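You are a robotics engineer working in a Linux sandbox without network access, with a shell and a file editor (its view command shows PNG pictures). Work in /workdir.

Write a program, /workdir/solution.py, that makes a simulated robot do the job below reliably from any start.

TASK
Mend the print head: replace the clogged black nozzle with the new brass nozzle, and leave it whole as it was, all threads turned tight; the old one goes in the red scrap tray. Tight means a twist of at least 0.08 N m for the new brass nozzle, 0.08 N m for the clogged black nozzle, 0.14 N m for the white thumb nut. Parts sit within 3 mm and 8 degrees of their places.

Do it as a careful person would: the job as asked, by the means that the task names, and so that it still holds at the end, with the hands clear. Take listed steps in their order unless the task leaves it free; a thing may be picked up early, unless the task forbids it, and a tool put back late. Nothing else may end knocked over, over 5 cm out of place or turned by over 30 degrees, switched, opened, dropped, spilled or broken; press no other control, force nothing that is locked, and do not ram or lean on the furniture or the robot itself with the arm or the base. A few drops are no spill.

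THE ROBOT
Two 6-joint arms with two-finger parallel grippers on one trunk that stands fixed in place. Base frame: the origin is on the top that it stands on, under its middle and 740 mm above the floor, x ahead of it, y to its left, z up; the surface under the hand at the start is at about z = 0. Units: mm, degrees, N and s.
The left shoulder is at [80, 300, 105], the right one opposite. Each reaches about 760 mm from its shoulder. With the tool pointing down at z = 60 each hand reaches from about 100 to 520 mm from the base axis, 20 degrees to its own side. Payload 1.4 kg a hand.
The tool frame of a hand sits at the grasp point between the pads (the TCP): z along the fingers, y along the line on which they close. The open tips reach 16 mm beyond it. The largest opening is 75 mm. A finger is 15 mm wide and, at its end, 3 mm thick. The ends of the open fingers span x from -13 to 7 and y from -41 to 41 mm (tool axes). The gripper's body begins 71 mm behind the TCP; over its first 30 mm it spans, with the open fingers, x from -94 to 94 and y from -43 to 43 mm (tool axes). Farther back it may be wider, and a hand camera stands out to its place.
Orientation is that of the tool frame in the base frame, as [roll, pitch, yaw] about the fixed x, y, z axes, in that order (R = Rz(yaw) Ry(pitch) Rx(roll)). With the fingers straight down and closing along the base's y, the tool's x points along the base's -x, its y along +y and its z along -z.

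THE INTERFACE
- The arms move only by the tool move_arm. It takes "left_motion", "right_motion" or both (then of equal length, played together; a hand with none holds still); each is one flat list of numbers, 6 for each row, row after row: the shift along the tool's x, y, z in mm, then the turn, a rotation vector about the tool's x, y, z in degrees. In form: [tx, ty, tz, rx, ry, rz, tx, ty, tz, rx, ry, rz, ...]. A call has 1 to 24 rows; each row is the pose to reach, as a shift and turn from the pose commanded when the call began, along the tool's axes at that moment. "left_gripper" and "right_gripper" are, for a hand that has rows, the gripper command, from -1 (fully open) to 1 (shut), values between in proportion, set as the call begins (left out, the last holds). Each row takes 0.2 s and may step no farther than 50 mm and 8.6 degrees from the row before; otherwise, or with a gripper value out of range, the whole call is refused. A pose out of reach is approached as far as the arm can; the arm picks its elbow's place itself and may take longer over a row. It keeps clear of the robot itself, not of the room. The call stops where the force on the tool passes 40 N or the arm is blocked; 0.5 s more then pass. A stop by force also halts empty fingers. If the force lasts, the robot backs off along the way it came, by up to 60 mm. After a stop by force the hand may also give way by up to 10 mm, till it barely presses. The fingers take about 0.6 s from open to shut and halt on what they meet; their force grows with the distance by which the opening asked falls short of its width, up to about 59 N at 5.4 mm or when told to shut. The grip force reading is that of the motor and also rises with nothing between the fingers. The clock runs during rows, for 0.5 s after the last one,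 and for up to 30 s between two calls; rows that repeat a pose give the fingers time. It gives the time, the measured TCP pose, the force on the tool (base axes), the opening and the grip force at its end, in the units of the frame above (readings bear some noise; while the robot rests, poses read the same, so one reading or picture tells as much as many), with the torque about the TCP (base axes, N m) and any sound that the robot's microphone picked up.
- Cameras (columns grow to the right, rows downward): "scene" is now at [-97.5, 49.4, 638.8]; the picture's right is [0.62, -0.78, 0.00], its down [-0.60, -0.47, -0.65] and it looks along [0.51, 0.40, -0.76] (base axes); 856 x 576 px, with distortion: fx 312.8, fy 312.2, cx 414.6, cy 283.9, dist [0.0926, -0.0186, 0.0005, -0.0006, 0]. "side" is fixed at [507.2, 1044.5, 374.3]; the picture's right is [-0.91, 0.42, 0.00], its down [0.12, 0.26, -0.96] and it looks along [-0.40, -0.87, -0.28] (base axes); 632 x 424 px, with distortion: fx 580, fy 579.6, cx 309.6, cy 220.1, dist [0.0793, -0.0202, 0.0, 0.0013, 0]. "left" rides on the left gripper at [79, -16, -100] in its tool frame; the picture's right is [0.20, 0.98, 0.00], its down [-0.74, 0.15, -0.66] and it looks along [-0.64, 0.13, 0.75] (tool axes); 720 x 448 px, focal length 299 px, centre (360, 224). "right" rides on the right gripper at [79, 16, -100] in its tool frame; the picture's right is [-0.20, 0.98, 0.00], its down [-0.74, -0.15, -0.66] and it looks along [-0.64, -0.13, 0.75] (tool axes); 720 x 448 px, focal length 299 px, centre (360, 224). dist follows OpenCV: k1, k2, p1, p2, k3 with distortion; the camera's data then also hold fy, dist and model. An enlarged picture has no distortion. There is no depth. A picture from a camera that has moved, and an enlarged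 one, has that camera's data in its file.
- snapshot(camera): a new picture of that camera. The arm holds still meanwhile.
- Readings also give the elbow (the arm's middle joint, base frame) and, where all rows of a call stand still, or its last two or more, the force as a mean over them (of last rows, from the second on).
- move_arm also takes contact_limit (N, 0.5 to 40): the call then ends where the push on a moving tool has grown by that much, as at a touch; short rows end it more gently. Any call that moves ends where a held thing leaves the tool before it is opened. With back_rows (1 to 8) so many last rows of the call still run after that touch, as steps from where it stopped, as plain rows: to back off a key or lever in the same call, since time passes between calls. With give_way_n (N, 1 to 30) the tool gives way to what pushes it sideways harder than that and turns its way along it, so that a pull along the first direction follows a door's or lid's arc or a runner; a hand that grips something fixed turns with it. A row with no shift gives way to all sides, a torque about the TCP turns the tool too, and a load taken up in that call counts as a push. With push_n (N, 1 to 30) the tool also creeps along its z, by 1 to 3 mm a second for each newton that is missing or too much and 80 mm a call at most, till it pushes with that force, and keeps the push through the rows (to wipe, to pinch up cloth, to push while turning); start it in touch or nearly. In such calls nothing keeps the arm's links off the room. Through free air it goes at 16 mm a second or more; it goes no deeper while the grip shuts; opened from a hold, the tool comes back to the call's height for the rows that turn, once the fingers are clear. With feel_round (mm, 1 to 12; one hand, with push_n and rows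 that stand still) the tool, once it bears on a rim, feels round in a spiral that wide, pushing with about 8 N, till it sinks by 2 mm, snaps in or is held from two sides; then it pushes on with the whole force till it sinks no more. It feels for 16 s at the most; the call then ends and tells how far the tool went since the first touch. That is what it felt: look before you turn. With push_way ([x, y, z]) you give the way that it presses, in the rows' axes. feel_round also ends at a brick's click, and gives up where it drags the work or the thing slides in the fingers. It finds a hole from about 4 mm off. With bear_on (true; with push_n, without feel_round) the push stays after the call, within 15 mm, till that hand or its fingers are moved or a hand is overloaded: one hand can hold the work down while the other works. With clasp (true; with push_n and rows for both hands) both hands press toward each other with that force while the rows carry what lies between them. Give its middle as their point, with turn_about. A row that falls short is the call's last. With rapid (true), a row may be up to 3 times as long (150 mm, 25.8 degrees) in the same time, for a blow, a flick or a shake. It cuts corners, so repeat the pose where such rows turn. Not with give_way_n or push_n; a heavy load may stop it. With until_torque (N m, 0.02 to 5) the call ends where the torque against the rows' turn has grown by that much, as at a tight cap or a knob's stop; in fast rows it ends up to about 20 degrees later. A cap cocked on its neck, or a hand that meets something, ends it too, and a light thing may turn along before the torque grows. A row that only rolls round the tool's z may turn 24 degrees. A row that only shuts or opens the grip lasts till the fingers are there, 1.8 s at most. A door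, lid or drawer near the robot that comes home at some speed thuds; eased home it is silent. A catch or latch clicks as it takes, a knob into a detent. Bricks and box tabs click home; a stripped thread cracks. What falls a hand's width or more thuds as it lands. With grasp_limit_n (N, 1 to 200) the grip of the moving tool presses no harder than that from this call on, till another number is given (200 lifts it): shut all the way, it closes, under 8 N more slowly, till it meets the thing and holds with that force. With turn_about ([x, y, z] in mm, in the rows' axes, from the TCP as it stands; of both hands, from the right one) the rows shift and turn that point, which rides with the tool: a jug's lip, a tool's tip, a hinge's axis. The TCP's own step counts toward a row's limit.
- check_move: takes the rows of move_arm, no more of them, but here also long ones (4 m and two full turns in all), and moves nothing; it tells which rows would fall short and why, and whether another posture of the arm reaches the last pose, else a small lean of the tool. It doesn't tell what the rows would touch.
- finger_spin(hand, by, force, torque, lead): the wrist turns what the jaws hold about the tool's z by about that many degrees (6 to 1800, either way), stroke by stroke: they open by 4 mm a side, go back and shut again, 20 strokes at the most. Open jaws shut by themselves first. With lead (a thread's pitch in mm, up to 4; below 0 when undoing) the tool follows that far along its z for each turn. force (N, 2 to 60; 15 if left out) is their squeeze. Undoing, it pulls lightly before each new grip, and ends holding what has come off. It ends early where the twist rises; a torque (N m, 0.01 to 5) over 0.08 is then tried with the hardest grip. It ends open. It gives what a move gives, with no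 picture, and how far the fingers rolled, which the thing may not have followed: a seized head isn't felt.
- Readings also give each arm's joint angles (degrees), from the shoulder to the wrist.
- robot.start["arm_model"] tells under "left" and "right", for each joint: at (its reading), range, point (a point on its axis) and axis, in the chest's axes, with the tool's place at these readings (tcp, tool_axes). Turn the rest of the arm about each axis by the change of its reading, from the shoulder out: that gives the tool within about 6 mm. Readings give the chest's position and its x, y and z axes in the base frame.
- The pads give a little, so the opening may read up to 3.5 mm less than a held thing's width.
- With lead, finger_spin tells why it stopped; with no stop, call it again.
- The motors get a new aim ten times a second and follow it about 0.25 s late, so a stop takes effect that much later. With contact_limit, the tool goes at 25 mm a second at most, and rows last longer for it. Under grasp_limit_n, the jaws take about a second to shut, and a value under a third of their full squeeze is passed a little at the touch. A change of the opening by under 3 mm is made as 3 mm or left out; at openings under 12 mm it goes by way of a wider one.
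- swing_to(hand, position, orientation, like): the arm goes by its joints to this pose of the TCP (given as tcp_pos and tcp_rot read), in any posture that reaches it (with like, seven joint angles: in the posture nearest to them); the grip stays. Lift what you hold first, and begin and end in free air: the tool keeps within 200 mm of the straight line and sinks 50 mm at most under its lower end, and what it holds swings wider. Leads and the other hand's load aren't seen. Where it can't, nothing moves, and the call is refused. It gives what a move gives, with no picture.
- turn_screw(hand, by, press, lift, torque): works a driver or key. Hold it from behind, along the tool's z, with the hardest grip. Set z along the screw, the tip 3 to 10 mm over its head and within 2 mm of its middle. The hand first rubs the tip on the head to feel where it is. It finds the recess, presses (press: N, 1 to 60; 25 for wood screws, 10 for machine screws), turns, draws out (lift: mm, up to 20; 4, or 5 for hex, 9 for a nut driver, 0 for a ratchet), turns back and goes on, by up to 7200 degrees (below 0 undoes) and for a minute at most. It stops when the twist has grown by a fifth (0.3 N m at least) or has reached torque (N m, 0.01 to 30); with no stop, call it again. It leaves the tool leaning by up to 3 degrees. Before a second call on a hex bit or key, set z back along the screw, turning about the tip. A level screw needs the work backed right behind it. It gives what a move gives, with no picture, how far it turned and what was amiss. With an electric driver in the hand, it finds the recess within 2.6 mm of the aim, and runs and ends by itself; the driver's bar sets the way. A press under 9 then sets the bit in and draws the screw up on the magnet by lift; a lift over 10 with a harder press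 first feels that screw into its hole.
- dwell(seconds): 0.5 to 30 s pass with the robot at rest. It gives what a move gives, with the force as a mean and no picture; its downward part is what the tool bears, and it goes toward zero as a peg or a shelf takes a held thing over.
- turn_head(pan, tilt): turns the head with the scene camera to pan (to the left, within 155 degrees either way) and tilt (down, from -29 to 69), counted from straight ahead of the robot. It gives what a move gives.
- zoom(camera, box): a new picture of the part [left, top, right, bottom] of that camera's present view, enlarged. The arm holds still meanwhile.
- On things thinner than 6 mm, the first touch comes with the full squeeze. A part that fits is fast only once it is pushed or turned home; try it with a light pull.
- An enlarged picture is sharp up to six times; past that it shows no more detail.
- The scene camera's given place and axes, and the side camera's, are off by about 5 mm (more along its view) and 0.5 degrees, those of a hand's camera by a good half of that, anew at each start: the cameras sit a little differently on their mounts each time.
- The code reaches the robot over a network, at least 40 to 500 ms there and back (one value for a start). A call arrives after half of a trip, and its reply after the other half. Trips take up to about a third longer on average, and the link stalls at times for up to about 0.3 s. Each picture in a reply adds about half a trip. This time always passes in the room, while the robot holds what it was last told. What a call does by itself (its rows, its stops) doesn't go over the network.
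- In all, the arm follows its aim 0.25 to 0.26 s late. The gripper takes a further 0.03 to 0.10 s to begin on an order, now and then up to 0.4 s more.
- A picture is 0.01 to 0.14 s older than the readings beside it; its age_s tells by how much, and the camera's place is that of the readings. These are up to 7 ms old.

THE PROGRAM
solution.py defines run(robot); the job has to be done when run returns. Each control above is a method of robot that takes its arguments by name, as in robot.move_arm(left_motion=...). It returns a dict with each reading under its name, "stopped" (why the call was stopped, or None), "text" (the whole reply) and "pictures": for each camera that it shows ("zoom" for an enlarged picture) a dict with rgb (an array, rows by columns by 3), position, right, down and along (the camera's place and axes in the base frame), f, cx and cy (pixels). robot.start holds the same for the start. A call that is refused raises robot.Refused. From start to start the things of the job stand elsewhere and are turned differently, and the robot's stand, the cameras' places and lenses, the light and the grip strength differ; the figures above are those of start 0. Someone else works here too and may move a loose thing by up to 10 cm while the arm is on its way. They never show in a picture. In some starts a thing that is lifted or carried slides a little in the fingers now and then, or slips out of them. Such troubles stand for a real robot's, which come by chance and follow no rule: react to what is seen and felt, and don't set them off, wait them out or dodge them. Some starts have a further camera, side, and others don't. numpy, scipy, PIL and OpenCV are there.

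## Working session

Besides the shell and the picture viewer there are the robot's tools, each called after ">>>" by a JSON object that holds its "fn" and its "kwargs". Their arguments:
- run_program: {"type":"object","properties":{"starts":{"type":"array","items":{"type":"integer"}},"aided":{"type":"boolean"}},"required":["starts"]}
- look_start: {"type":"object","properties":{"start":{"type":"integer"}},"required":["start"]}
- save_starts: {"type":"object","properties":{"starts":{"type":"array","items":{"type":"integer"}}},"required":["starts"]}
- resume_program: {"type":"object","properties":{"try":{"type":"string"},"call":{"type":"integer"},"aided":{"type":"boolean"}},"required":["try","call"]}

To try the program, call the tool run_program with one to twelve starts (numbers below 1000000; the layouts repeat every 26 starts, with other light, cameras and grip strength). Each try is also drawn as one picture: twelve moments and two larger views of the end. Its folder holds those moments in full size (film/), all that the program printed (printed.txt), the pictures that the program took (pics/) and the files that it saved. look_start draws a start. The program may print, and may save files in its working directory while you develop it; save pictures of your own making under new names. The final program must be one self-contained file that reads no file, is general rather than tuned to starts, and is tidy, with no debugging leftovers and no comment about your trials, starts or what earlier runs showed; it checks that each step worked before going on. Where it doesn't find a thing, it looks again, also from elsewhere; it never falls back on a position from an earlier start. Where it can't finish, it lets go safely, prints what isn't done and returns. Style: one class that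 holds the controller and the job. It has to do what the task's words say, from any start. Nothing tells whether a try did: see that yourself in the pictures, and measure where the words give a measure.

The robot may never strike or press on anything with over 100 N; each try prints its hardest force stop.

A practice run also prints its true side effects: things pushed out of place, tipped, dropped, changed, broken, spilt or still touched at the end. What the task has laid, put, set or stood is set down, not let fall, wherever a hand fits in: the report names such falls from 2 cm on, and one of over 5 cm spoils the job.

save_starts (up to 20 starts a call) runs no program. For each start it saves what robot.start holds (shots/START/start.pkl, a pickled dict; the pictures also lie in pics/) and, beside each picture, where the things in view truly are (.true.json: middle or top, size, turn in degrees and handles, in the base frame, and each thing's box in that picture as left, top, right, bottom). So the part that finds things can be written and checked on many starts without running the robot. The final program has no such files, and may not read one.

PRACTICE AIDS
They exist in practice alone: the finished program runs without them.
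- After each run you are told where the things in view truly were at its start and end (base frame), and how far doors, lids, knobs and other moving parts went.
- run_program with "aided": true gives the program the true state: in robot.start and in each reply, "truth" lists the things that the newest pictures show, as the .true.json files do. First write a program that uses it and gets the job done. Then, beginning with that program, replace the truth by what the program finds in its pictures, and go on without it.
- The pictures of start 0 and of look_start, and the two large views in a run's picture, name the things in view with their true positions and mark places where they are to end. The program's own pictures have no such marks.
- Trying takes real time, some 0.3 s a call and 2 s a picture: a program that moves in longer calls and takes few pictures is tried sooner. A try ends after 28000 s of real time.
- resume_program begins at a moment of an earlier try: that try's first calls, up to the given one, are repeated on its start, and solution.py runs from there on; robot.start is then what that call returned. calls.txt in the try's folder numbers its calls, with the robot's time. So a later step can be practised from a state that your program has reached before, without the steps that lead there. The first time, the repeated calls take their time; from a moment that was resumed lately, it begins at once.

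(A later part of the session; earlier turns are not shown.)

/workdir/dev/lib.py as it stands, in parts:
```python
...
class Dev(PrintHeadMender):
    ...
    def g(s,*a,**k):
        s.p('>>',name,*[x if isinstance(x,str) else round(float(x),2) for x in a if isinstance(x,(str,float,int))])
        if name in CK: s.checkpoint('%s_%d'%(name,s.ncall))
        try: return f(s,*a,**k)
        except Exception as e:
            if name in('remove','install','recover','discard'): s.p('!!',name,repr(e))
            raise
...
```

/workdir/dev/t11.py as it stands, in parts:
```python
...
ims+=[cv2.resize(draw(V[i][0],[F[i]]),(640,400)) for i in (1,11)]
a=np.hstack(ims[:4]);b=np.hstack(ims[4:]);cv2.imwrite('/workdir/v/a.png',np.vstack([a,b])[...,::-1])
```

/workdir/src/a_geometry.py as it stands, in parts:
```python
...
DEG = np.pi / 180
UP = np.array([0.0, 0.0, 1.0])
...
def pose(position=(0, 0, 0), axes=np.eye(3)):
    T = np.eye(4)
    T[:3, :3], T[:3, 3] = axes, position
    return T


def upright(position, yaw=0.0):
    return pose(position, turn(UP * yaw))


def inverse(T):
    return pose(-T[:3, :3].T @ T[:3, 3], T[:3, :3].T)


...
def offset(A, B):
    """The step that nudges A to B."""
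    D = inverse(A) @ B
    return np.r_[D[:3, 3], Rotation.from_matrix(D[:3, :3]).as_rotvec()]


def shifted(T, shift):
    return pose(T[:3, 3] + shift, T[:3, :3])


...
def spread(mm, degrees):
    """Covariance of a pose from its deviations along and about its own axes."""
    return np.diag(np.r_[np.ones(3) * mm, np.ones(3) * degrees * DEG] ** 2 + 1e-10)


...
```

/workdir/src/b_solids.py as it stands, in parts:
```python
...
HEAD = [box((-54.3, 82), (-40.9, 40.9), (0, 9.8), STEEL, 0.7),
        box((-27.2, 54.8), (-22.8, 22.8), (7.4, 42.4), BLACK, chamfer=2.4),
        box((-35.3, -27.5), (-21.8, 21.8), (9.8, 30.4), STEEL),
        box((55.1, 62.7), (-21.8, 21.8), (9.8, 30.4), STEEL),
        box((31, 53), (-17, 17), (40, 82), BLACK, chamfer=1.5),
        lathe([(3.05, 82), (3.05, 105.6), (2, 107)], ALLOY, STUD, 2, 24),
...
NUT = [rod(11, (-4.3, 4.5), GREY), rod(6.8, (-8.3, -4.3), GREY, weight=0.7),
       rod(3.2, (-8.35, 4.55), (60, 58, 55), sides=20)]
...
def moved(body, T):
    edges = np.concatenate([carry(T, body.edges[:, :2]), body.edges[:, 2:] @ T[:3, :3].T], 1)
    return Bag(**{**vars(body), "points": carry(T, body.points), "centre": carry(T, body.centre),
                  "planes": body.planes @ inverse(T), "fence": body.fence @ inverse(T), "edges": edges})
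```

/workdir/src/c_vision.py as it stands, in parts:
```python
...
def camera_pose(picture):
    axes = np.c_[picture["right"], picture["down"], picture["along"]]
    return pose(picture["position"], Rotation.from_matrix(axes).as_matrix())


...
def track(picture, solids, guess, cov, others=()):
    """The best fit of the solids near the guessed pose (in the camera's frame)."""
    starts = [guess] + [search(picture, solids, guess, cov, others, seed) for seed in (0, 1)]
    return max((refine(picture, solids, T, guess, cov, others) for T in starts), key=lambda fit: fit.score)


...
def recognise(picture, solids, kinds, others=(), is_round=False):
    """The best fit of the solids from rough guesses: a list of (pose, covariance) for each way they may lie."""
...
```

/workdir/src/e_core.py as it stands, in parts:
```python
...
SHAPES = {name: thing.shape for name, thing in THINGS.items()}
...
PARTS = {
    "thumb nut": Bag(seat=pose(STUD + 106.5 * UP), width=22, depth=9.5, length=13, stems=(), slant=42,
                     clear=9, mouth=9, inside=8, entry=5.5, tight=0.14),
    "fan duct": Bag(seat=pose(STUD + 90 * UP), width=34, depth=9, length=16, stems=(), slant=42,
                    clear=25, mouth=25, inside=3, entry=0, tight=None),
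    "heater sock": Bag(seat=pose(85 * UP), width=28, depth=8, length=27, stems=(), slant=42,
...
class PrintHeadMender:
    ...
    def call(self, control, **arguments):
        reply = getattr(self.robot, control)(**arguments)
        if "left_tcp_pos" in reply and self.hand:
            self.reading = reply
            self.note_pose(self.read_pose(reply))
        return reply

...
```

>>> {"fn": "run_program", "kwargs": {"starts": [1040,1067,1094,1122,1149,1176,1204,1231,1259,1287,1316,1324]}}

```text
start 1040: the program ran to its end; ended at 960 s after 515 calls; force stops 0; side effects: none; picture: runs/040_start1040/film.png
truly, at the start (base frame, mm): fan duct middle [146.0, 175.0, 90.0], turned -135.0 degrees; new brass nozzle middle [185.0, 87.0, 9.0], turned 135.0 degrees; heater sock middle [158.0, 187.0, 80.0], turned -135.0 degrees; white thumb nut middle [128.0, 158.0, 105.0], turned -135.0 degrees; clogged black nozzle middle [158.0, 187.0, 86.0], turned -135.0 degrees; red scrap tray inside top [322.0, 431.0, 4.0], turned -124.0 degrees; red scrap tray middle [322.0, 431.0, 14.0], turned -124.0 degrees; print head leaflet middle [356.0, 17.0, 133.0], turned -126.0 degrees; brass brush middle [52.0, -505.0, 9.0], turned -123.0 degrees
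truly, at the end (base frame, mm): fan duct middle [145.0, 176.0, 90.0], turned -133.0 degrees; new brass nozzle middle [158.0, 187.0, 86.0], turned -30.0 degrees; heater sock middle [158.0, 187.0, 80.0], turned 171.0 degrees; white thumb nut middle [128.0, 158.0, 104.0], turned -87.0 degrees; clogged black nozzle middle [315.0, 432.0, 13.0], turned -123.0 degrees; red scrap tray inside top [325.0, 429.0, 4.0], turned -124.0 degrees; red scrap tray middle [325.0, 429.0, 14.0], turned -124.0 degrees; print head leaflet middle [356.0, 17.0, 133.0], turned -126.0 degrees; nozzle stand middle [-7.0, 114.0, 9.0], turned -159.0 degrees; brass brush middle [52.0, -505.0, 9.0], turned -123.0 degrees
Try 1 with the new nozzle: the new nozzle is no longer as it was.
The print head is mended and the old nozzle lies in the tray.

start 1067: the program ran to its end; ended at 1097 s after 517 calls; force stops 0; side effects: none; picture: runs/040_start1067/film.png
truly, at the start (base frame, mm): fan duct middle [287.0, 317.0, 90.0], turned -135.0 degrees; new brass nozzle middle [132.0, 200.0, 9.0], turned -22.0 degrees; heater sock middle [299.0, 329.0, 80.0], turned -135.0 degrees; white thumb nut middle [269.0, 299.0, 105.0], turned -135.0 degrees; red scrap tray inside top [433.0, 566.0, 4.0], turned -145.0 degrees; print head leaflet middle [527.0, 148.0, 133.0], turned -132.0 degrees; brass brush middle [194.0, -363.0, 9.0], turned -123.0 degrees; red scrap tray middle [433.0, 566.0, 14.0], turned -145.0 degrees; nozzle stand middle [156.0, 114.0, 9.0], turned -128.0 degrees
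truly, at the end (base frame, mm): fan duct middle [287.0, 316.0, 90.0], turned -136.0 degrees; new brass nozzle middle [299.0, 329.0, 86.0], turned -131.0 degrees; heater sock middle [299.0, 329.0, 80.0], turned 42.0 degrees; white thumb nut middle [269.0, 299.0, 105.0], turned 118.0 degrees; red scrap tray inside top [435.0, 566.0, 4.0], turned -145.0 degrees; nozzle stand middle [156.0, 114.0, 9.0], turned -128.0 degrees; brass brush middle [194.0, -363.0, 9.0], turned -123.0 degrees; print head leaflet middle [527.0, 148.0, 133.0], turned -132.0 degrees
Try 1 with the new nozzle: the new nozzle is no longer as it was.
Try 2 with the new nozzle: the new nozzle slipped out of the fingers.
The print head is mended and the old nozzle lies in the tray.

start 1094: the program ran to its end; ended at 972 s after 498 calls; force stops 0; side effects: none; picture: runs/040_start1094/film.png
truly, at the start (base frame, mm): fan duct middle [320.0, -349.0, 90.0], turned -45.0 degrees; new brass nozzle middle [246.0, -391.0, 9.0], turned 38.0 degrees; heater sock middle [308.0, -337.0, 80.0], turned -45.0 degrees; white thumb nut middle [337.0, -367.0, 105.0], turned -45.0 degrees; clogged black nozzle middle [308.0, -337.0, 86.0], turned -45.0 degrees; red scrap tray inside top [122.0, -96.0, 4.0], turned -71.0 degrees; mug middle [180.0, 363.0, 48.0], turned 155.0 degrees; print head leaflet middle [484.0, -114.0, 133.0], turned -38.0 degrees; nozzle stand middle [481.0, -443.0, 9.0], turned -14.0 degrees; red scrap tray middle [122.0, -96.0, 14.0], turned -71.0 degrees
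truly, at the end (base frame, mm): fan duct middle [320.0, -350.0, 90.0], turned -45.0 degrees; new brass nozzle middle [308.0, -337.0, 86.0], turned 99.0 degrees; heater sock middle [308.0, -337.0, 80.0], turned 97.0 degrees; white thumb nut middle [337.0, -367.0, 105.0], turned -88.0 degrees; clogged black nozzle middle [131.0, -91.0, 13.0], turned 48.0 degrees; red scrap tray inside top [119.0, -93.0, 4.0], turned -71.0 degrees; mug middle [180.0, 363.0, 48.0], turned 155.0 degrees; print head leaflet middle [484.0, -114.0, 133.0], turned -38.0 degrees; red scrap tray middle [119.0, -93.0, 14.0], turned -71.0 degrees; nozzle stand middle [481.0, -443.0, 9.0], turned -14.0 degrees
The print head is mended and the old nozzle lies in the tray.

start 1122: the program ran to its end; ended at 932 s after 507 calls; force stops 0; side effects: none; picture: runs/040_start1122/film.png
truly, at the start (base frame, mm): fan duct middle [129.0, 77.0, 90.0], turned -90.0 degrees; new brass nozzle middle [90.0, -44.0, 9.0], turned 47.0 degrees; heater sock middle [129.0, 94.0, 80.0], turned -90.0 degrees; white thumb nut middle [129.0, 52.0, 105.0], turned -90.0 degrees; clogged black nozzle middle [129.0, 94.0, 86.0], turned -90.0 degrees; red scrap tray inside top [222.0, 408.0, 4.0], turned -58.0 degrees; red scrap tray middle [222.0, 408.0, 14.0], turned -58.0 degrees; brass brush middle [544.0, -470.0, 9.0], turned -78.0 degrees; print head leaflet middle [429.0, 39.0, 133.0], turned -83.0 degrees; nozzle stand middle [178.0, -138.0, 9.0], turned -91.0 degrees
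truly, at the end (base frame, mm): fan duct middle [129.0, 77.0, 90.0], turned -90.0 degrees; new brass nozzle middle [129.0, 94.0, 86.0], turned 44.0 degrees; heater sock middle [129.0, 94.0, 80.0], turned -88.0 degrees; white thumb nut middle [129.0, 52.0, 105.0], turned 151.0 degrees; clogged black nozzle middle [225.0, 406.0, 13.0], turned 0.0 degrees; red scrap tray inside top [223.0, 413.0, 4.0], turned -58.0 degrees; nozzle stand middle [178.0, -138.0, 9.0], turned -91.0 degrees; brass brush middle [544.0, -470.0, 9.0], turned -78.0 degrees; print head leaflet middle [429.0, 39.0, 133.0], turned -83.0 degrees
The print head is mended and the old nozzle lies in the tray.

start 1149: the program ran to its end; ended at 3327 s after 1255 calls; force stops 0; side effects: none; picture: runs/040_start1149/film.png
truly, at the start (base frame, mm): fan duct middle [320.0, -349.0, 90.0], turned -45.0 degrees; new brass nozzle middle [255.0, -415.0, 9.0], turned 68.0 degrees; heater sock middle [308.0, -337.0, 80.0], turned -45.0 degrees; white thumb nut middle [337.0, -367.0, 105.0], turned -45.0 degrees; clogged black nozzle middle [308.0, -337.0, 86.0], turned -45.0 degrees; red scrap tray inside top [61.0, -116.0, 4.0], turned -50.0 degrees; print head leaflet middle [553.0, -216.0, 133.0], turned -49.0 degrees; mug middle [180.0, 363.0, 48.0], turned 155.0 degrees; nozzle stand middle [365.0, -559.0, 9.0], turned -13.0 degrees; red scrap tray middle [61.0, -116.0, 14.0], turned -50.0 degrees
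truly, at the end (base frame, mm): fan duct middle [320.0, -349.0, 90.0], turned -46.0 degrees; new brass nozzle middle [308.0, -337.0, 86.0], turned -135.0 degrees; heater sock middle [308.0, -337.0, 80.0], turned -45.0 degrees; white thumb nut middle [792.0, -715.0, 11.0], turned 152.0 degrees; clogged black nozzle middle [60.0, -111.0, 13.0], turned -52.0 degrees; red scrap tray inside top [64.0, -112.0, 4.0], turned -50.0 degrees; mug middle [180.0, 363.0, 48.0], turned 155.0 degrees; print head leaflet middle [553.0, -216.0, 133.0], turned -49.0 degrees; red scrap tray middle [64.0, -112.0, 14.0], turned -50.0 degrees; nozzle stand middle [365.0, -559.0, 9.0], turned -13.0 degrees
Try 1 with the thumb nut: the thumb nut is no longer as it was.
Try 2 with the thumb nut: the thumb nut is not found.
Try 3 with the thumb nut: there is no room to grip the thumb nut.
Try 4 with the thumb nut: the thumb nut is not found.
Try 5 with the thumb nut: the thumb nut is not found.
Try 6 with the thumb nut: the thumb nut is not found.
Try 7 with the thumb nut: the thumb nut is not found.
Try 8 with the thumb nut: the thumb nut is not found.
Not done: install the thumb nut.

start 1176: the program ran to its end; ended at 907 s after 531 calls; force stops 0; side effects: none; picture: runs/040_start1176/film.png
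truly, at the start (base frame, mm): fan duct middle [320.0, -349.0, 90.0], turned -45.0 degrees; new brass nozzle middle [505.0, -447.0, 9.0], turned 91.0 degrees; heater sock middle [308.0, -337.0, 80.0], turned -45.0 degrees; white thumb nut middle [337.0, -367.0, 105.0], turned -45.0 degrees; clogged black nozzle middle [308.0, -337.0, 86.0], turned -45.0 degrees; red scrap tray inside top [113.0, -99.0, 4.0], turned -44.0 degrees; print head leaflet middle [469.0, -140.0, 133.0], turned -32.0 degrees; mug middle [180.0, 363.0, 48.0], turned 155.0 degrees; nozzle stand middle [412.0, -571.0, 9.0], turned -25.0 degrees; red scrap tray middle [113.0, -99.0, 14.0], turned -44.0 degrees
truly, at the end (base frame, mm): fan duct middle [319.0, -350.0, 90.0], turned -44.0 degrees; new brass nozzle middle [308.0, -337.0, 86.0], turned -135.0 degrees; heater sock middle [308.0, -337.0, 80.0], turned -61.0 degrees; white thumb nut middle [337.0, -367.0, 105.0], turned -58.0 degrees; clogged black nozzle middle [121.0, -95.0, 13.0], turned 45.0 degrees; red scrap tray inside top [109.0, -93.0, 4.0], turned -44.0 degrees; mug middle [180.0, 363.0, 48.0], turned 155.0 degrees; red scrap tray middle [109.0, -93.0, 14.0], turned -44.0 degrees; print head leaflet middle [469.0, -140.0, 133.0], turned -32.0 degrees; nozzle stand middle [412.0, -571.0, 9.0], turned -25.0 degrees
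The print head is mended and the old nozzle lies in the tray.

start 1204: the program ran to its end; ended at 1008 s after 521 calls; force stops 0; side effects: none; picture: runs/040_start1204/film.png
truly, at the start (base frame, mm): fan duct middle [320.0, -349.0, 90.0], turned -45.0 degrees; new brass nozzle middle [489.0, -458.0, 9.0], turned -27.0 degrees; heater sock middle [308.0, -337.0, 80.0], turned -45.0 degrees; white thumb nut middle [337.0, -367.0, 105.0], turned -45.0 degrees; clogged black nozzle middle [308.0, -337.0, 86.0], turned -45.0 degrees; red scrap tray inside top [140.0, -173.0, 4.0], turned -43.0 degrees; print head leaflet middle [510.0, -196.0, 133.0], turned -51.0 degrees; mug middle [180.0, 363.0, 48.0], turned 155.0 degrees; nozzle stand middle [412.0, -530.0, 9.0], turned -55.0 degrees; red scrap tray middle [140.0, -173.0, 14.0], turned -43.0 degrees
truly, at the end (base frame, mm): fan duct middle [319.0, -349.0, 90.0], turned -45.0 degrees; new brass nozzle middle [308.0, -337.0, 86.0], turned -135.0 degrees; heater sock middle [308.0, -337.0, 80.0], turned 106.0 degrees; white thumb nut middle [337.0, -367.0, 105.0], turned 117.0 degrees; clogged black nozzle middle [152.0, -165.0, 13.0], turned 32.0 degrees; red scrap tray inside top [135.0, -163.0, 4.0], turned -42.0 degrees; mug middle [180.0, 363.0, 48.0], turned 155.0 degrees; red scrap tray middle [135.0, -163.0, 14.0], turned -42.0 degrees; print head leaflet middle [510.0, -196.0, 133.0], turned -51.0 degrees
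The print head is mended and the old nozzle lies in the tray.

start 1231: the program ran to its end; ended at 1027 s after 561 calls; force stops 0; side effects: none; picture: runs/040_start1231/film.png
truly, at the start (base frame, mm): fan duct middle [146.0, 175.0, 90.0], turned -135.0 degrees; new brass nozzle middle [82.0, 67.0, 9.0], turned -118.0 degrees; heater sock middle [158.0, 187.0, 80.0], turned -135.0 degrees; white thumb nut middle [128.0, 158.0, 105.0], turned -135.0 degrees; clogged black nozzle middle [158.0, 187.0, 86.0], turned -135.0 degrees; red scrap tray inside top [313.0, 300.0, 4.0], turned -147.0 degrees; red scrap tray middle [313.0, 300.0, 14.0], turned -147.0 degrees; print head leaflet middle [351.0, 41.0, 133.0], turned -139.0 degrees; nozzle stand middle [30.0, 96.0, 9.0], turned -130.0 degrees
truly, at the end (base frame, mm): fan duct middle [145.0, 176.0, 90.0], turned -134.0 degrees; new brass nozzle middle [158.0, 187.0, 86.0], turned 74.0 degrees; heater sock middle [158.0, 187.0, 80.0], turned 165.0 degrees; white thumb nut middle [128.0, 158.0, 105.0], turned -78.0 degrees; clogged black nozzle middle [317.0, 307.0, 14.0], turned -163.0 degrees; red scrap tray inside top [315.0, 297.0, 4.0], turned -147.0 degrees; red scrap tray middle [315.0, 297.0, 14.0], turned -147.0 degrees; print head leaflet middle [351.0, 41.0, 133.0], turned -139.0 degrees; nozzle stand middle [30.0, 96.0, 9.0], turned -130.0 degrees
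The print head is mended and the old nozzle lies in the tray.

start 1259: the program ran to its end; ended at 1125 s after 561 calls; force stops 0; side effects: none; picture: runs/040_start1259/film.png
truly, at the start (base frame, mm): fan duct middle [129.0, 77.0, 90.0], turned -90.0 degrees; new brass nozzle middle [197.0, -28.0, 9.0], turned -146.0 degrees; heater sock middle [129.0, 94.0, 80.0], turned -90.0 degrees; white thumb nut middle [129.0, 52.0, 105.0], turned -90.0 degrees; clogged black nozzle middle [129.0, 94.0, 86.0], turned -90.0 degrees; red scrap tray inside top [233.0, 399.0, 4.0], turned -121.0 degrees; red scrap tray middle [233.0, 399.0, 14.0], turned -121.0 degrees; print head leaflet middle [411.0, 62.0, 133.0], turned -105.0 degrees; brass brush middle [544.0, -470.0, 9.0], turned -78.0 degrees; nozzle stand middle [55.0, -147.0, 9.0], turned -79.0 degrees; mug middle [534.0, 680.0, 48.0], turned 110.0 degrees
truly, at the end (base frame, mm): fan duct middle [130.0, 77.0, 90.0], turned -92.0 degrees; new brass nozzle middle [129.0, 94.0, 86.0], turned 50.0 degrees; heater sock middle [129.0, 94.0, 80.0], turned -118.0 degrees; white thumb nut middle [129.0, 52.0, 105.0], turned 125.0 degrees; clogged black nozzle middle [238.0, 408.0, 13.0], turned -122.0 degrees; red scrap tray inside top [238.0, 398.0, 4.0], turned -121.0 degrees; print head leaflet middle [420.0, 62.0, 133.0], turned -106.0 degrees; brass brush middle [544.0, -470.0, 9.0], turned -78.0 degrees; red scrap tray middle [238.0, 398.0, 14.0], turned -121.0 degrees; nozzle stand middle [55.0, -147.0, 9.0], turned -79.0 degrees
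The print head is mended and the old nozzle lies in the tray.

start 1287: the program ran to its end; ended at 1057 s after 510 calls; force stops 0; side effects: none; picture: runs/040_start1287/film.png
truly, at the start (base frame, mm): fan duct middle [146.0, 175.0, 90.0], turned -135.0 degrees; new brass nozzle middle [9.0, 181.0, 9.0], turned -107.0 degrees; heater sock middle [158.0, 187.0, 80.0], turned -135.0 degrees; white thumb nut middle [128.0, 158.0, 105.0], turned -135.0 degrees; clogged black nozzle middle [158.0, 187.0, 86.0], turned -135.0 degrees; red scrap tray inside top [337.0, 445.0, 4.0], turned -103.0 degrees; red scrap tray middle [337.0, 445.0, 14.0], turned -103.0 degrees; print head leaflet middle [365.0, 56.0, 133.0], turned -150.0 degrees; nozzle stand middle [66.0, 77.0, 9.0], turned -130.0 degrees
truly, at the end (base frame, mm): fan duct middle [145.0, 176.0, 90.0], turned -133.0 degrees; new brass nozzle middle [158.0, 187.0, 86.0], turned 38.0 degrees; heater sock middle [158.0, 187.0, 80.0], turned 166.0 degrees; white thumb nut middle [128.0, 158.0, 104.0], turned 77.0 degrees; clogged black nozzle middle [338.0, 446.0, 13.0], turned -117.0 degrees; red scrap tray inside top [339.0, 444.0, 4.0], turned -103.0 degrees; print head leaflet middle [365.0, 56.0, 133.0], turned -150.0 degrees; red scrap tray middle [339.0, 444.0, 14.0], turned -103.0 degrees; nozzle stand middle [66.0, 77.0, 9.0], turned -130.0 degrees
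Try 1 with the new nozzle: no free way for the arm is found.
Try 2 with the new nozzle: no free way for the arm is found.
Try 3 with the new nozzle: no free way for the arm is found.
Try 4 with the new nozzle: no free way for the arm is found.
The print head is mended and the old nozzle lies in the tray.

start 1316: the program ran to its end; ended at 917 s after 509 calls; force stops 0; side effects: none; picture: runs/040_start1316/film.png
truly, at the start (base frame, mm): fan duct middle [287.0, 317.0, 90.0], turned -135.0 degrees; new brass nozzle middle [131.0, 157.0, 9.0], turned -157.0 degrees; heater sock middle [299.0, 329.0, 80.0], turned -135.0 degrees; white thumb nut middle [269.0, 299.0, 105.0], turned -135.0 degrees; clogged black nozzle middle [299.0, 329.0, 86.0], turned -135.0 degrees; red scrap tray inside top [475.0, 547.0, 4.0], turned -105.0 degrees; print head leaflet middle [525.0, 193.0, 133.0], turned -127.0 degrees; brass brush middle [194.0, -363.0, 9.0], turned -123.0 degrees; nozzle stand middle [221.0, 200.0, 9.0], turned -170.0 degrees; red scrap tray middle [475.0, 547.0, 14.0], turned -105.0 degrees
truly, at the end (base frame, mm): fan duct middle [287.0, 316.0, 90.0], turned -135.0 degrees; new brass nozzle middle [299.0, 329.0, 86.0], turned 122.0 degrees; heater sock middle [299.0, 329.0, 80.0], turned -138.0 degrees; white thumb nut middle [269.0, 299.0, 105.0], turned 58.0 degrees; clogged black nozzle middle [481.0, 553.0, 13.0], turned -92.0 degrees; red scrap tray inside top [478.0, 548.0, 4.0], turned -105.0 degrees; brass brush middle [194.0, -363.0, 9.0], turned -123.0 degrees; red scrap tray middle [478.0, 548.0, 14.0], turned -105.0 degrees; nozzle stand middle [221.0, 200.0, 9.0], turned -170.0 degrees; print head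 leaflet middle [525.0, 193.0, 133.0], turned -127.0 degrees
The print head is mended and the old nozzle lies in the tray.

start 1324: the program ran to its end; ended at 1032 s after 600 calls; force stops 0; side effects: none; picture: runs/040_start1324/film.png
truly, at the start (base frame, mm): fan duct middle [420.0, 249.0, 90.0], turned 45.0 degrees; new brass nozzle middle [452.0, 409.0, 9.0], turned -117.0 degrees; heater sock middle [408.0, 237.0, 80.0], turned 45.0 degrees; white thumb nut middle [438.0, 267.0, 105.0], turned 44.0 degrees; clogged black nozzle middle [408.0, 237.0, 86.0], turned 45.0 degrees; red scrap tray inside top [191.0, 38.0, 4.0], turned 28.0 degrees; nozzle stand middle [543.0, 358.0, 9.0], turned 9.0 degrees; print head leaflet middle [333.0, 492.0, 133.0], turned 46.0 degrees; red scrap tray middle [191.0, 38.0, 14.0], turned 28.0 degrees
truly, at the end (base frame, mm): fan duct middle [420.0, 249.0, 90.0], turned 45.0 degrees; new brass nozzle middle [408.0, 237.0, 86.0], turned -13.0 degrees; heater sock middle [408.0, 237.0, 80.0], turned 32.0 degrees; white thumb nut middle [438.0, 267.0, 104.0], turned 46.0 degrees; clogged black nozzle middle [187.0, 35.0, 13.0], turned -137.0 degrees; red scrap tray inside top [193.0, 35.0, 4.0], turned 28.0 degrees; red scrap tray middle [193.0, 35.0, 14.0], turned 28.0 degrees; print head leaflet middle [333.0, 492.0, 133.0], turned 46.0 degrees; nozzle stand middle [543.0, 358.0, 9.0], turned 9.0 degrees
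Try 1 with the old nozzle: the tray has been moved.
Try 1 with the new nozzle: the new nozzle does not go on.
The print head is mended and the old nozzle lies in the tray.
```

```bash
cd /workdir; ls runs/040_start1149; ls runs/040_start1149/pics | wc -l; ls runs/040_start1149/pics | sed -n '1,6p'; sed -n '440,520p' runs/040_start1149/calls.txt | tr '\n' ';' | cut -c1-2500
```

```text
calls.txt
film
film.png
pics
printed.txt
solution.py
1524
000_left.json
000_left.png
000_right.json
000_right.png
000_scene.json
000_scene.png
440 807.5 s move_arm;441 807.7 s zoom;442 813.1 s move_arm;443 813.2 s zoom;444 816.2 s move_arm;445 816.3 s zoom;446 819.2 s move_arm;447 819.3 s zoom;448 822.2 s move_arm;449 822.4 s zoom;450 825.2 s move_arm;451 825.3 s zoom;452 828.2 s move_arm;453 828.3 s zoom;454 831.4 s move_arm;455 831.5 s zoom;456 834.6 s move_arm;457 834.8 s zoom;458 836.5 s move_arm;459 838.1 s move_arm;460 838.3 s zoom;461 839.9 s move_arm;462 842.6 s move_arm;463 842.8 s zoom;464 844.2 s move_arm;465 844.3 s snapshot;466 844.6 s zoom;467 845.3 s zoom;468 850.8 s move_arm;469 850.9 s snapshot;470 851.1 s zoom;471 851.8 s zoom;472 856.2 s zoom;473 859.9 s snapshot;474 860.1 s zoom;475 861.6 s zoom;476 869.0 s zoom;477 874.8 s snapshot;478 885.9 s move_arm;479 889.2 s move_arm;480 889.3 s snapshot;481 889.5 s zoom;482 894.1 s zoom;483 894.8 s zoom;484 900.5 s move_arm;485 900.6 s snapshot;486 900.8 s zoom;487 905.6 s zoom;488 917.5 s move_arm;489 921.4 s move_arm;490 921.6 s snapshot;491 921.8 s zoom;492 926.0 s zoom;493 929.8 s snapshot;494 930.1 s zoom;495 936.6 s zoom;496 949.0 s move_arm;497 952.0 s move_arm;498 952.1 s snapshot;499 952.4 s zoom;500 956.7 s zoom;501 957.5 s zoom;502 962.4 s zoom;503 967.1 s snapshot;504 967.4 s zoom;505 973.3 s zoom;506 980.0 s zoom;507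 989.1 s zoom;508 997.0 s zoom;509 1007.2 s move_arm;510 1007.3 s snapshot;511 1007.5 s zoom;512 1012.0 s zoom;513 1017.6 s zoom;514 1022.4 s zoom;515 1027.1 s snapshot;516 1027.3 s zoom;517 1034.3 s zoom;518 1045.5 s zoom;519 1053.0 s zoom;520 1059.3 s zoom;
```

View /workdir/runs/040_start1149/film.png

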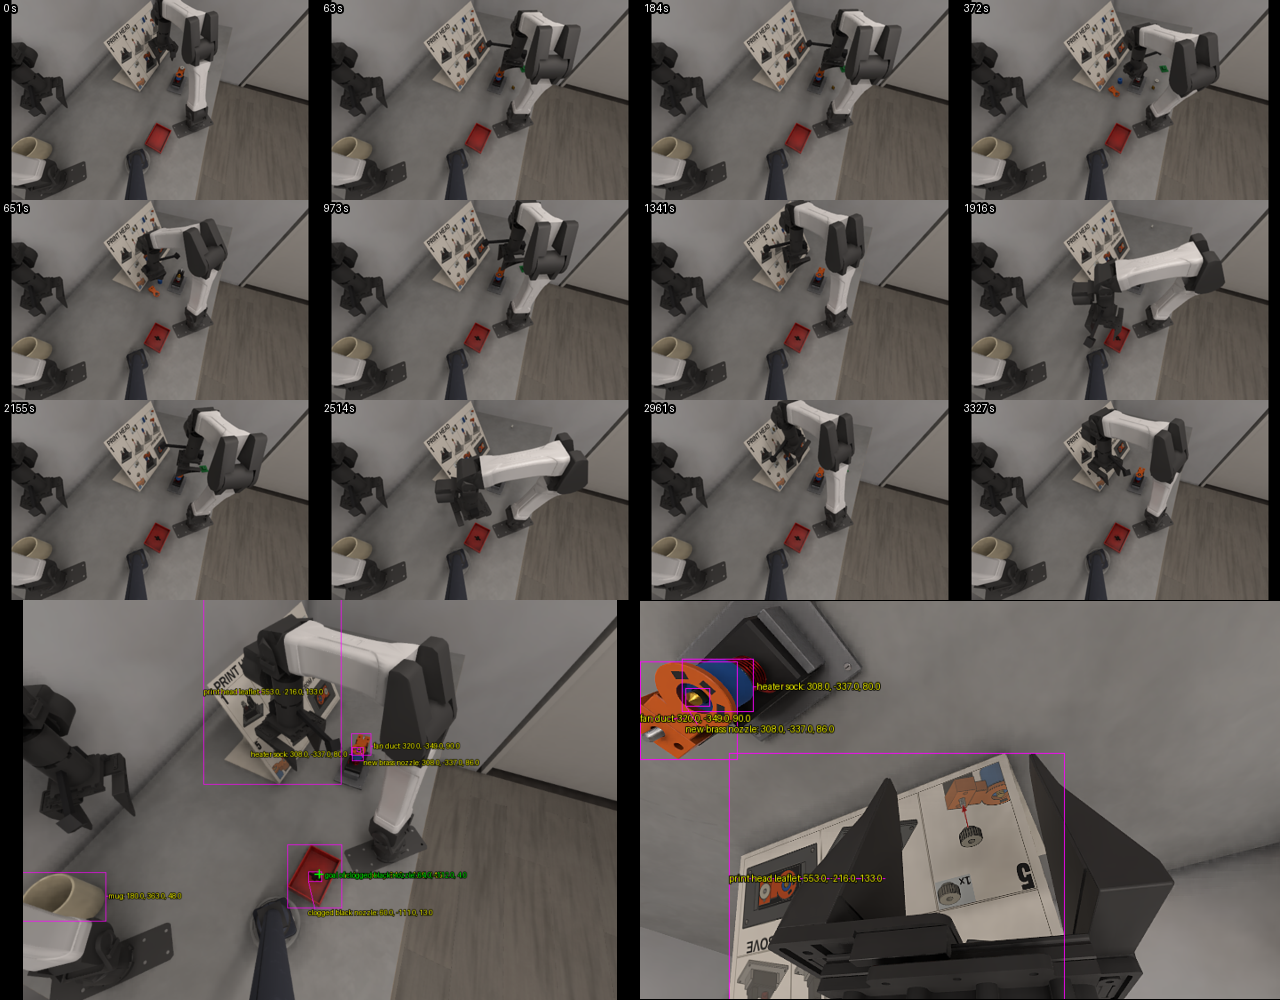

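```bash
cd /workdir; cat > dev/pm.py <<'E'
"montage of the program's own pictures by call number: pm.py RUN_startS cols width call..."
import sys,glob,cv2,numpy as np
run,cols,w=sys.argv[1],int(sys.argv[2]),int(sys.argv[3])
calls=[l.split() for l in open('/workdir/runs/%s/calls.txt'%run) if l[0].isdigit()]
pc=[int(c[0]) for c in calls if c[3] in('zoom','snapshot')]
files=sorted(glob.glob('/workdir/runs/%s/pics/*.png'%run),key=lambda f:int(f.split('/')[-1].split('_')[0]))
files=[f for f in files if not f.split('/')[-1].startswith('000_')]
print(len(pc),len(files),[f.split('/')[-1] for f in files[:4]])
ims=[]
for c in map(int,sys.argv[4:]):
    k=int(np.argmin(np.abs(np.array(pc)-c)));im=cv2.imread(files[k]);im=cv2.resize(im,(w,int(w*.625)),interpolation=cv2.INTER_AREA)
    cv2.putText(im,'%d %s'%(pc[k],files[k].split('/')[-1]),(4,16),0,.5,(0,255,255),1);ims.append(im)
while len(ims)%cols: ims.append(ims[0]*0)
cv2.imwrite('/workdir/v/a.png',np.vstack([np.hstack(ims[i:i+cols]) for i in range(0,len(ims),cols)]))
E
python3 dev/pm.py 040_start1149 3 520 441 443 451 455 457 460 463 465 466; sed -n '420,440p' runs/040_start1149/calls.txt | tr '\n' ';'
```

```text
758 758 ['001_scene.png', '002_zoom.png', '003_scene.png', '005_zoom.png']
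420 778.4 s move_arm;421 778.5 s zoom;422 781.1 s move_arm;423 782.9 s move_arm;424 783.1 s zoom;425 783.7 s zoom;426 785.8 s move_arm;427 789.4 s move_arm;428 789.5 s zoom;429 792.1 s move_arm;430 792.3 s zoom;431 794.9 s move_arm;432 795.1 s zoom;433 797.8 s move_arm;434 797.9 s zoom;435 801.2 s move_arm;436 801.4 s zoom;437 802.9 s move_arm;438 803.0 s zoom;439 804.9 s move_arm;440 807.5 s move_arm;
```

View /workdir/v/a.png

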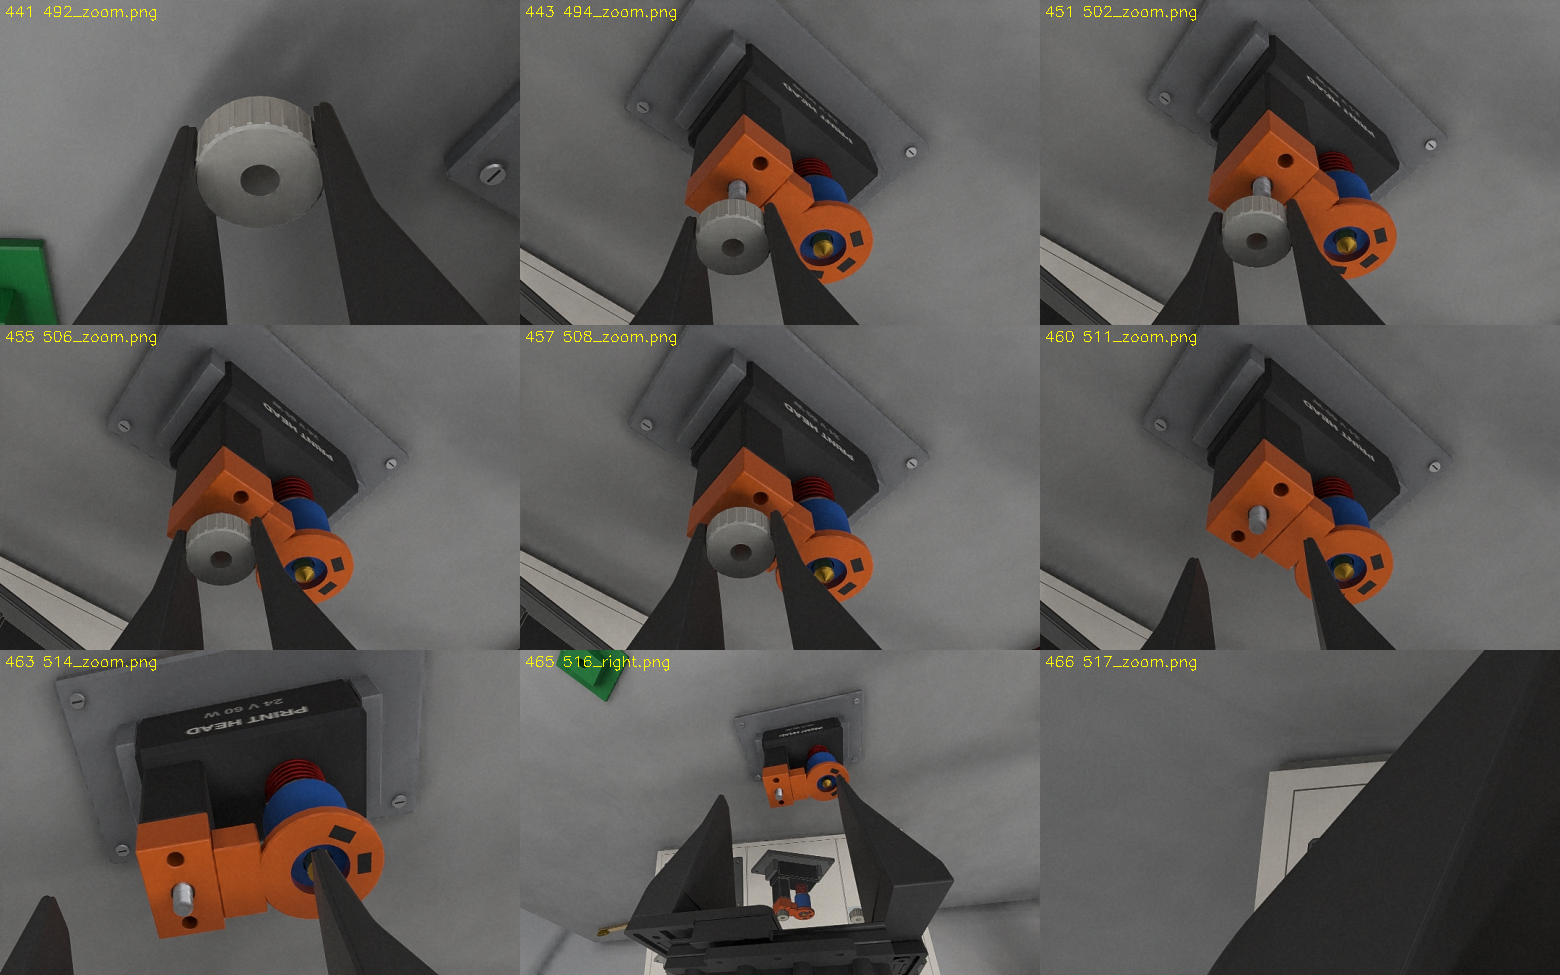

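```bash
cd /workdir; for n in "thumb nut" "new nozzle"; do echo "== $n"; for r in runs/03[4-9]_start*; do [ -f $r/log.txt ] || continue; awk -v n="put_on $n" -v r=${r#runs/} '$0~">> "n{f=1} /^>> (tighten|recover|install)/{f=0} f&&/contact_limit/{match($0,/stopped in row [0-9]+/); s=RSTART?"stop":"free"; w=1} f&&w&&/see_held/{sub(/.*rel/,""); printf "%s %s %s; ", r, s, $0; w=0; p=1} END{if(p)print ""}' $r/log.txt; done; done | sed 's/_start/:/g; s/  */ /g' | cut -c1-200
cat > dev/t41.py <<'E'
import sys;sys.path.insert(0,'/workdir/dev')
from lib import *
import json
from PIL import Image
def load(run,name):
    p=json.load(open('/workdir/runs/%s/pics/%s.json'%(run,name)));p['rgb']=np.array(Image.open('/workdir/runs/%s/pics/%s.png'%(run,name)).convert('RGB'));return p
run='040_start1149'
for n in ('502_zoom','504_zoom','506_zoom','508_zoom'):
    p=load(run,n)
    if n[:3]=='502': print({k:v for k,v in p.items() if k!='rgb'})
    H=upright((308,-337,0),-45*DEG);E=camera_pose(p)
    sol=HEAD+[moved(s,PARTS[k].seat) for k in ('new nozzle','heater sock','fan duct') for s in SHAPES[k]]
    f=recognise(p,sol,[[(inverse(E)@shifted(H,[dx,dy,0]),spread(8,3)) for dx in(-10,0,10) for dy in (-10,0,10)]])
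    best=max((track(p,NUT,f.pose@shifted(PARTS['thumb nut'].seat,UP*h),spread(2.5,(4,4,0))) for h in (5,8,12,20)),key=lambda g:g.score)
    print(n,round(f.score,2),round(best.score,2),(offset(f.pose@PARTS['thumb nut'].seat,best.pose)*K).round(1))
E
python3 dev/t41.py
```

```text
== thumb nut
034:105 stop [ 0.1 -0.3 6.6 1.6 -2.7]; 
034:106 stop [-0.1 1. 7.3 2. 2.6]; 034:106 stop [-0. 1. 7.6 1.8 3. ]; 034:106 free [-0.1 1.1 7.5 1.9 3.4]; 034:106 free [-0.1 1.2 7.2 2.3 2.7]; 
034:108 free [ 0.2 0.1 5.1 0.3 -0.8]; 
034:124 free [ 0.9 -0.7 4.1 0.2 -0.7]; 
034:128 free [ 0.1 -0.3 5.4 4.2 1.3]; 
035:107 stop [-0.3 0.6 5.1 0.7 0.3]; 
035:114 stop [ 0.1 -0.2 7.3 0.1 0.2]; 035:114 stop [-0. -0.3 7.6 0.2 -0.3]; 035:114 stop [ 0. -0.4 7.7 0.4 -0.4]; 035:114 stop [-0. -0.4 7.7 0.4 -0.2]; 035:114 stop [-0.1 -0.4 7.8 0.4 -0.4]; 035:114 s
035:118 free [-0.2 0.1 5.7 1.1 -0.1]; 
037:135 free [0.2 0.6 5.6 2.1 2.8]; 
037:136 free [ 0. 0.7 5.1 -0.8 -1.9]; 
037:138 stop [-1.3 2.4 10.2 -3.1 -2.7]; 037:138 stop [-0.9 2.2 9.9 -3.3 -3.1]; 037:138 stop [ 1.4 -2.6 10. -0.3 -1.5]; 037:138 stop [ 1.3 -2.4 9.7 -0.4 -1.6]; 037:138 free [-0. 0.2 7. 1.7 0.5]; 
037:145 free [-0.5 0.4 4.8 0.5 1. ]; 
037:146 free [ 0.1 -0.2 5.9 4.2 1.3]; 
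037:147 free [-0. 0.8 5.3 0.6 0.3]; 
037:151 free [ 0.4 0.1 4.5 0.3 -0.9]; 
037:152 free [0.5 0.5 5.2 1.2 0.3]; 
037:153 free [ 1.2 -0.1 3.9 0.3 -1.1]; 
037:155 free [0.6 0.9 4.8 0.4 0.2]; 
039:156 stop [-0.2 0.6 5.8 0.4 0.5]; 
039:157 stop [-0.5 0.1 5.1 1.1 -0.9]; 
039:158 free [ 0.7 0.2 4.3 0.2 -1. ]; 
039:159 stop [-0.2 -0.3 6.5 0.3 0.4]; 
039:160 free [ 0.5 0.1 5.3 0.8 -0.8]; 
039:167 free [-0.5 -0.5 5.9 -0. -0.5]; 
039:169 stop [ 0.2 -0.5 7.8 1.9 -0.9]; 
039:175 stop [ 0.5 0.6 4.8 0.5 -0.4]; 
039:176 free [ 0.3 0.1 4.7 -1.3 -0.1]; 
039:178 free [-0.1 1. 4.8 0.3 -0.3]; 
039:180 free [ 0.1 -0.5 4.2 0.9 -2.9]; 039:180 free [ 0.3 0.1 5.3 0.7 -2.8]; 
== new nozzle
034:105 free [ 0.3 1.4 6.4 -0.3 -0.6]; 
034:106 free [-0. 0.2 4.7 0.6 -0.8]; 
034:108 free [ 0.7 -0.8 2.7 -1.1 -1.1]; 
034:124 free [-0. 1.2 1.9 -1. 0.4]; 
034:128 free [ 0.4 -0.1 3.6 0.2 0.2]; 
035:107 free [ 1.4 0.4 3.2 -0.6 -0. ]; 
035:114 free [ 1.7 0.8 4.2 0.5 -0.7]; 
035:115 free [ 0.9 -0.6 4.2 -0.1 -1.4]; 
035:118 free [ 0.1 0.7 4.6 0.3 -1.2]; 
037:135 free [ 0.3 0.9 3.5 -0.2 -0.8]; 
037:136 free [-0.4 0.3 3.2 0.1 -0.9]; 
037:138 free [-0.3 0.3 2.6 -0.1 -0.3]; 
037:145 free [ 0.3 0.9 1.4 0.4 -0.1]; 
037:146 free [-0.4 0.6 2.8 -0. -0.4]; 
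037:147 free [ 1.1 -1. 4.9 -0.6 -1. ]; 
037:151 free [-0.7 0.8 2.3 0.1 -0.5]; 
037:152 free [-0.1 0.8 4.7 2.2 -2.8]; 037:152 free [ 0.3 1.6 5.4 1.2 -1.1]; 037:152 free [ 1.5 -0.8 4.8 -0.6 -2. ]; 
037:153 free [-0.2 0.1 3.3 0.1 -0.2]; 
037:155 free [0.4 0.3 4.5 1.2 0.4]; 
039:156 free [ 3.9 1.6 6.1 -2.1 0.8]; 
039:157 free [-0.1 0.9 4. 0.4 -0.9]; 
039:158 free [ 0.6 -0.6 4.3 -0.8 -1.2]; 
039:159 stop [ 1.1 0.5 6. 0.2 -0.3]; 
039:160 free [ 0.6 -0.6 4.8 -0.3 0.1]; 
039:167 free [ 0.6 -0.6 6.1 -1.4 -0.7]; 
039:169 free [ 1.5 0.6 7.7 -0.2 0.7]; 039:169 free [ 5.7 2. 5.9 -1.7 4.3]; 
039:175 free [ 0.3 0.2 6.4 -0.2 -0.2]; 
039:176 free [ 0.2 0.6 5. 1.3 -0.6]; 
039:178 free [-0. 0.4 4.1 -0.1 2.1]; 
039:180 free [ 0.9 -0.2 2.4 0.1 0. ]; 
{'position': [325.6, -446.9, 224.3], 'right': [-0.9877, 0.1563, 0.01], 'down': [0.1219, 0.7272, 0.6755], 'along': [0.0982, 0.6684, -0.7373], 'f': 614.7, 'cx': 302.5, 'cy': 361.7, 'age_s': 0.026}
502_zoom 0.7 0.77 [-1.1  4.3 12.5 -1.5 -2.2  0. ]
504_zoom 0.66 0.76 [-0.2  0.3 12.8  1.  -0.5  0. ]
506_zoom 0.65 0.79 [ 1.3 -2.7 11.3  0.2 -0.7 -0. ]
508_zoom 0.66 0.79 [ 1.6 -3.5  8.3  0.2 -0.6  0. ]
```

```bash
cd /workdir; for s in 156 169; do awk '/>> put_on new nozzle/{f=1} /^>> (tighten|recover|install)/{f=0} f' runs/039_start$s/log.txt | tail -14 | cut -c1-150; echo; done
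```

```text
  pic 121 see_held score 0.72 n 915 moved [-0.6 -0.3  3.7  0.5  0.3  0. ] rel [-3.   4.4 24.5  3.4 -0.4]
#306 520s/700 move_arm 7r  -> p [ -5.2  -5.9 103.6] z [38.9 21.1] j6 46 F [-0.3  2.1  2.9] Tz 0.02 w 16.8 28.4
  pic 122 see_head score 0.63 n 716 surprise [ 1.5 -1.3  0.3 -0.4 -0.3  0.1]
  pic 123 see_held score 0.70 n 911 moved [-0.5 -0.3  3.6  0.5  0.2  0. ] rel [ 1.  -1.2 15.1 -0.9 -0.9]
#308 523s/704 move_arm 7r  -> p [ -6.2  -4.  101.8] z [38.3 21.2] j6 47 F [ 0.6 -0.2  2.2] Tz -0.02 w 16.8 29.4
  pic 124 see_head score 0.63 n 712 surprise [ 0.5 -0.7  0.1 -0.2 -0.1  0.1]
  pic 125 see_held score 0.68 n 908 moved [-0.4 -0.3  3.3  0.6  0.1  0. ] rel [ 0.5 -0.  12.9 -0.3 -0.2]
#310 527s/708 move_arm 9r {'contact_limit': 13} -> p [-3.1 -3.1 96.7] z [39.3 21.6] j6 47 F [1.2 5.7 8.8] Tz -0.05 w 16.8 28.7
  pic 126 see_head score 0.64 n 701 surprise [ 1.3 -1.   0.1 -0.3 -0.2 -0.1]
  pic 127 see_held score 0.59 n 906 moved [ 0.  -0.5  1.3 -0.1  3.1 -0. ] rel [ 3.9  1.6  6.1 -2.1  0.8]
#312 530s/712 move_arm 1r {'gripper': 0.29} -> p [-4.1 -2.2 97. ] z [39.2 21.9] j6 47 F [-1.1  0.7  0. ] Tz -0.03 w 26.6 0.1
#313 531s/713 move_arm 6r  -> p [ -7.2  -2.2 112.9] z [38.  21.8] j6 47 F [-0.2  0.7 -3. ] Tz -0.01 w 26.6 0.0
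  pic 128 see_head score 0.65 n 725 surprise [ 1.  -0.7  0.4 -0.3 -0.2  0.1]
  pic 129 see_fitted score 0.63 n 978 at [ 0.1  0.2 89.7]

  pic 106 see_held score 0.70 n 925 moved [ 0.3 -0.2  3.  -0.5 -2.1  0. ] rel [ 0.4 -0.6 12.1 -0.4 -1.9]
#278 569s/709 move_arm 7r  -> p [ -9.   -3.3 102.5] z [39.9 15. ] j6 44 F [-0.1  1.   2. ] Tz -0.02 w 16.8 28.4
  pic 107 see_head score 0.71 n 724 surprise [ 0.2 -0.3  0.1 -0.1 -0.  -0. ]
  pic 108 see_held score 0.69 n 889 moved [ 0.4 -0.2  2.5 -0.2 -2.6 -0. ] rel [ 0.1  0.3 14.   0.6 -0.6]
#280 572s/715 move_arm 9r {'contact_limit': 13} -> p [-7.3 -3.3 94.9] z [40.8 15. ] j6 44 F [1.  5.1 8.9] Tz 0.03 w 16.8 28.6
  pic 109 see_head score 0.71 n 694 surprise [ 0.7 -0.7  0.2 -0.1 -0.1 -0. ]
  pic 110 see_held score 0.73 n 962 moved [-0.1 -0.1  3.7  0.2  0.2  0. ] rel [ 1.5  0.6  7.7 -0.2  0.7]
#282 576s/719 move_arm 5r {'contact_limit': 13} -> p [-4.4 -2.5 94. ] z [41.6 15.7] j6 45 F [ 3.1  7.5 12.2] Tz 0.05 w 16.8 29.5
  pic 111 see_head score 0.73 n 684 surprise [ 0.1 -1.  -0.5 -0.2  0.1 -0.2]
  pic 112 see_held score 0.63 n 945 moved [ 1.  -0.4  2.  -0.2  5.7 -0. ] rel [ 5.7  2.   5.9 -1.7  4.3]
#284 578s/723 move_arm 1r {'gripper': 0.29} -> p [-9.2 -2.  83.9] z [40.3 15.1] j6 44 F [ 3.3  2.4 -0.9] Tz 0.02 w 26.9 0.2
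#285 580s/724 move_arm 6r  -> p [-11.1  -1.2 105.7] z [39.8 15.4] j6 44 F [ 0.8  0.6 -2.2] Tz -0.02 w 26.9 0.0
  pic 113 see_head score 0.72 n 724 surprise [ 0.5  0.4  0.6 -0.  -0.2  0.2]
  pic 114 see_fitted score 0.71 n 962 at [ 0.2  0.1 89.2]
```

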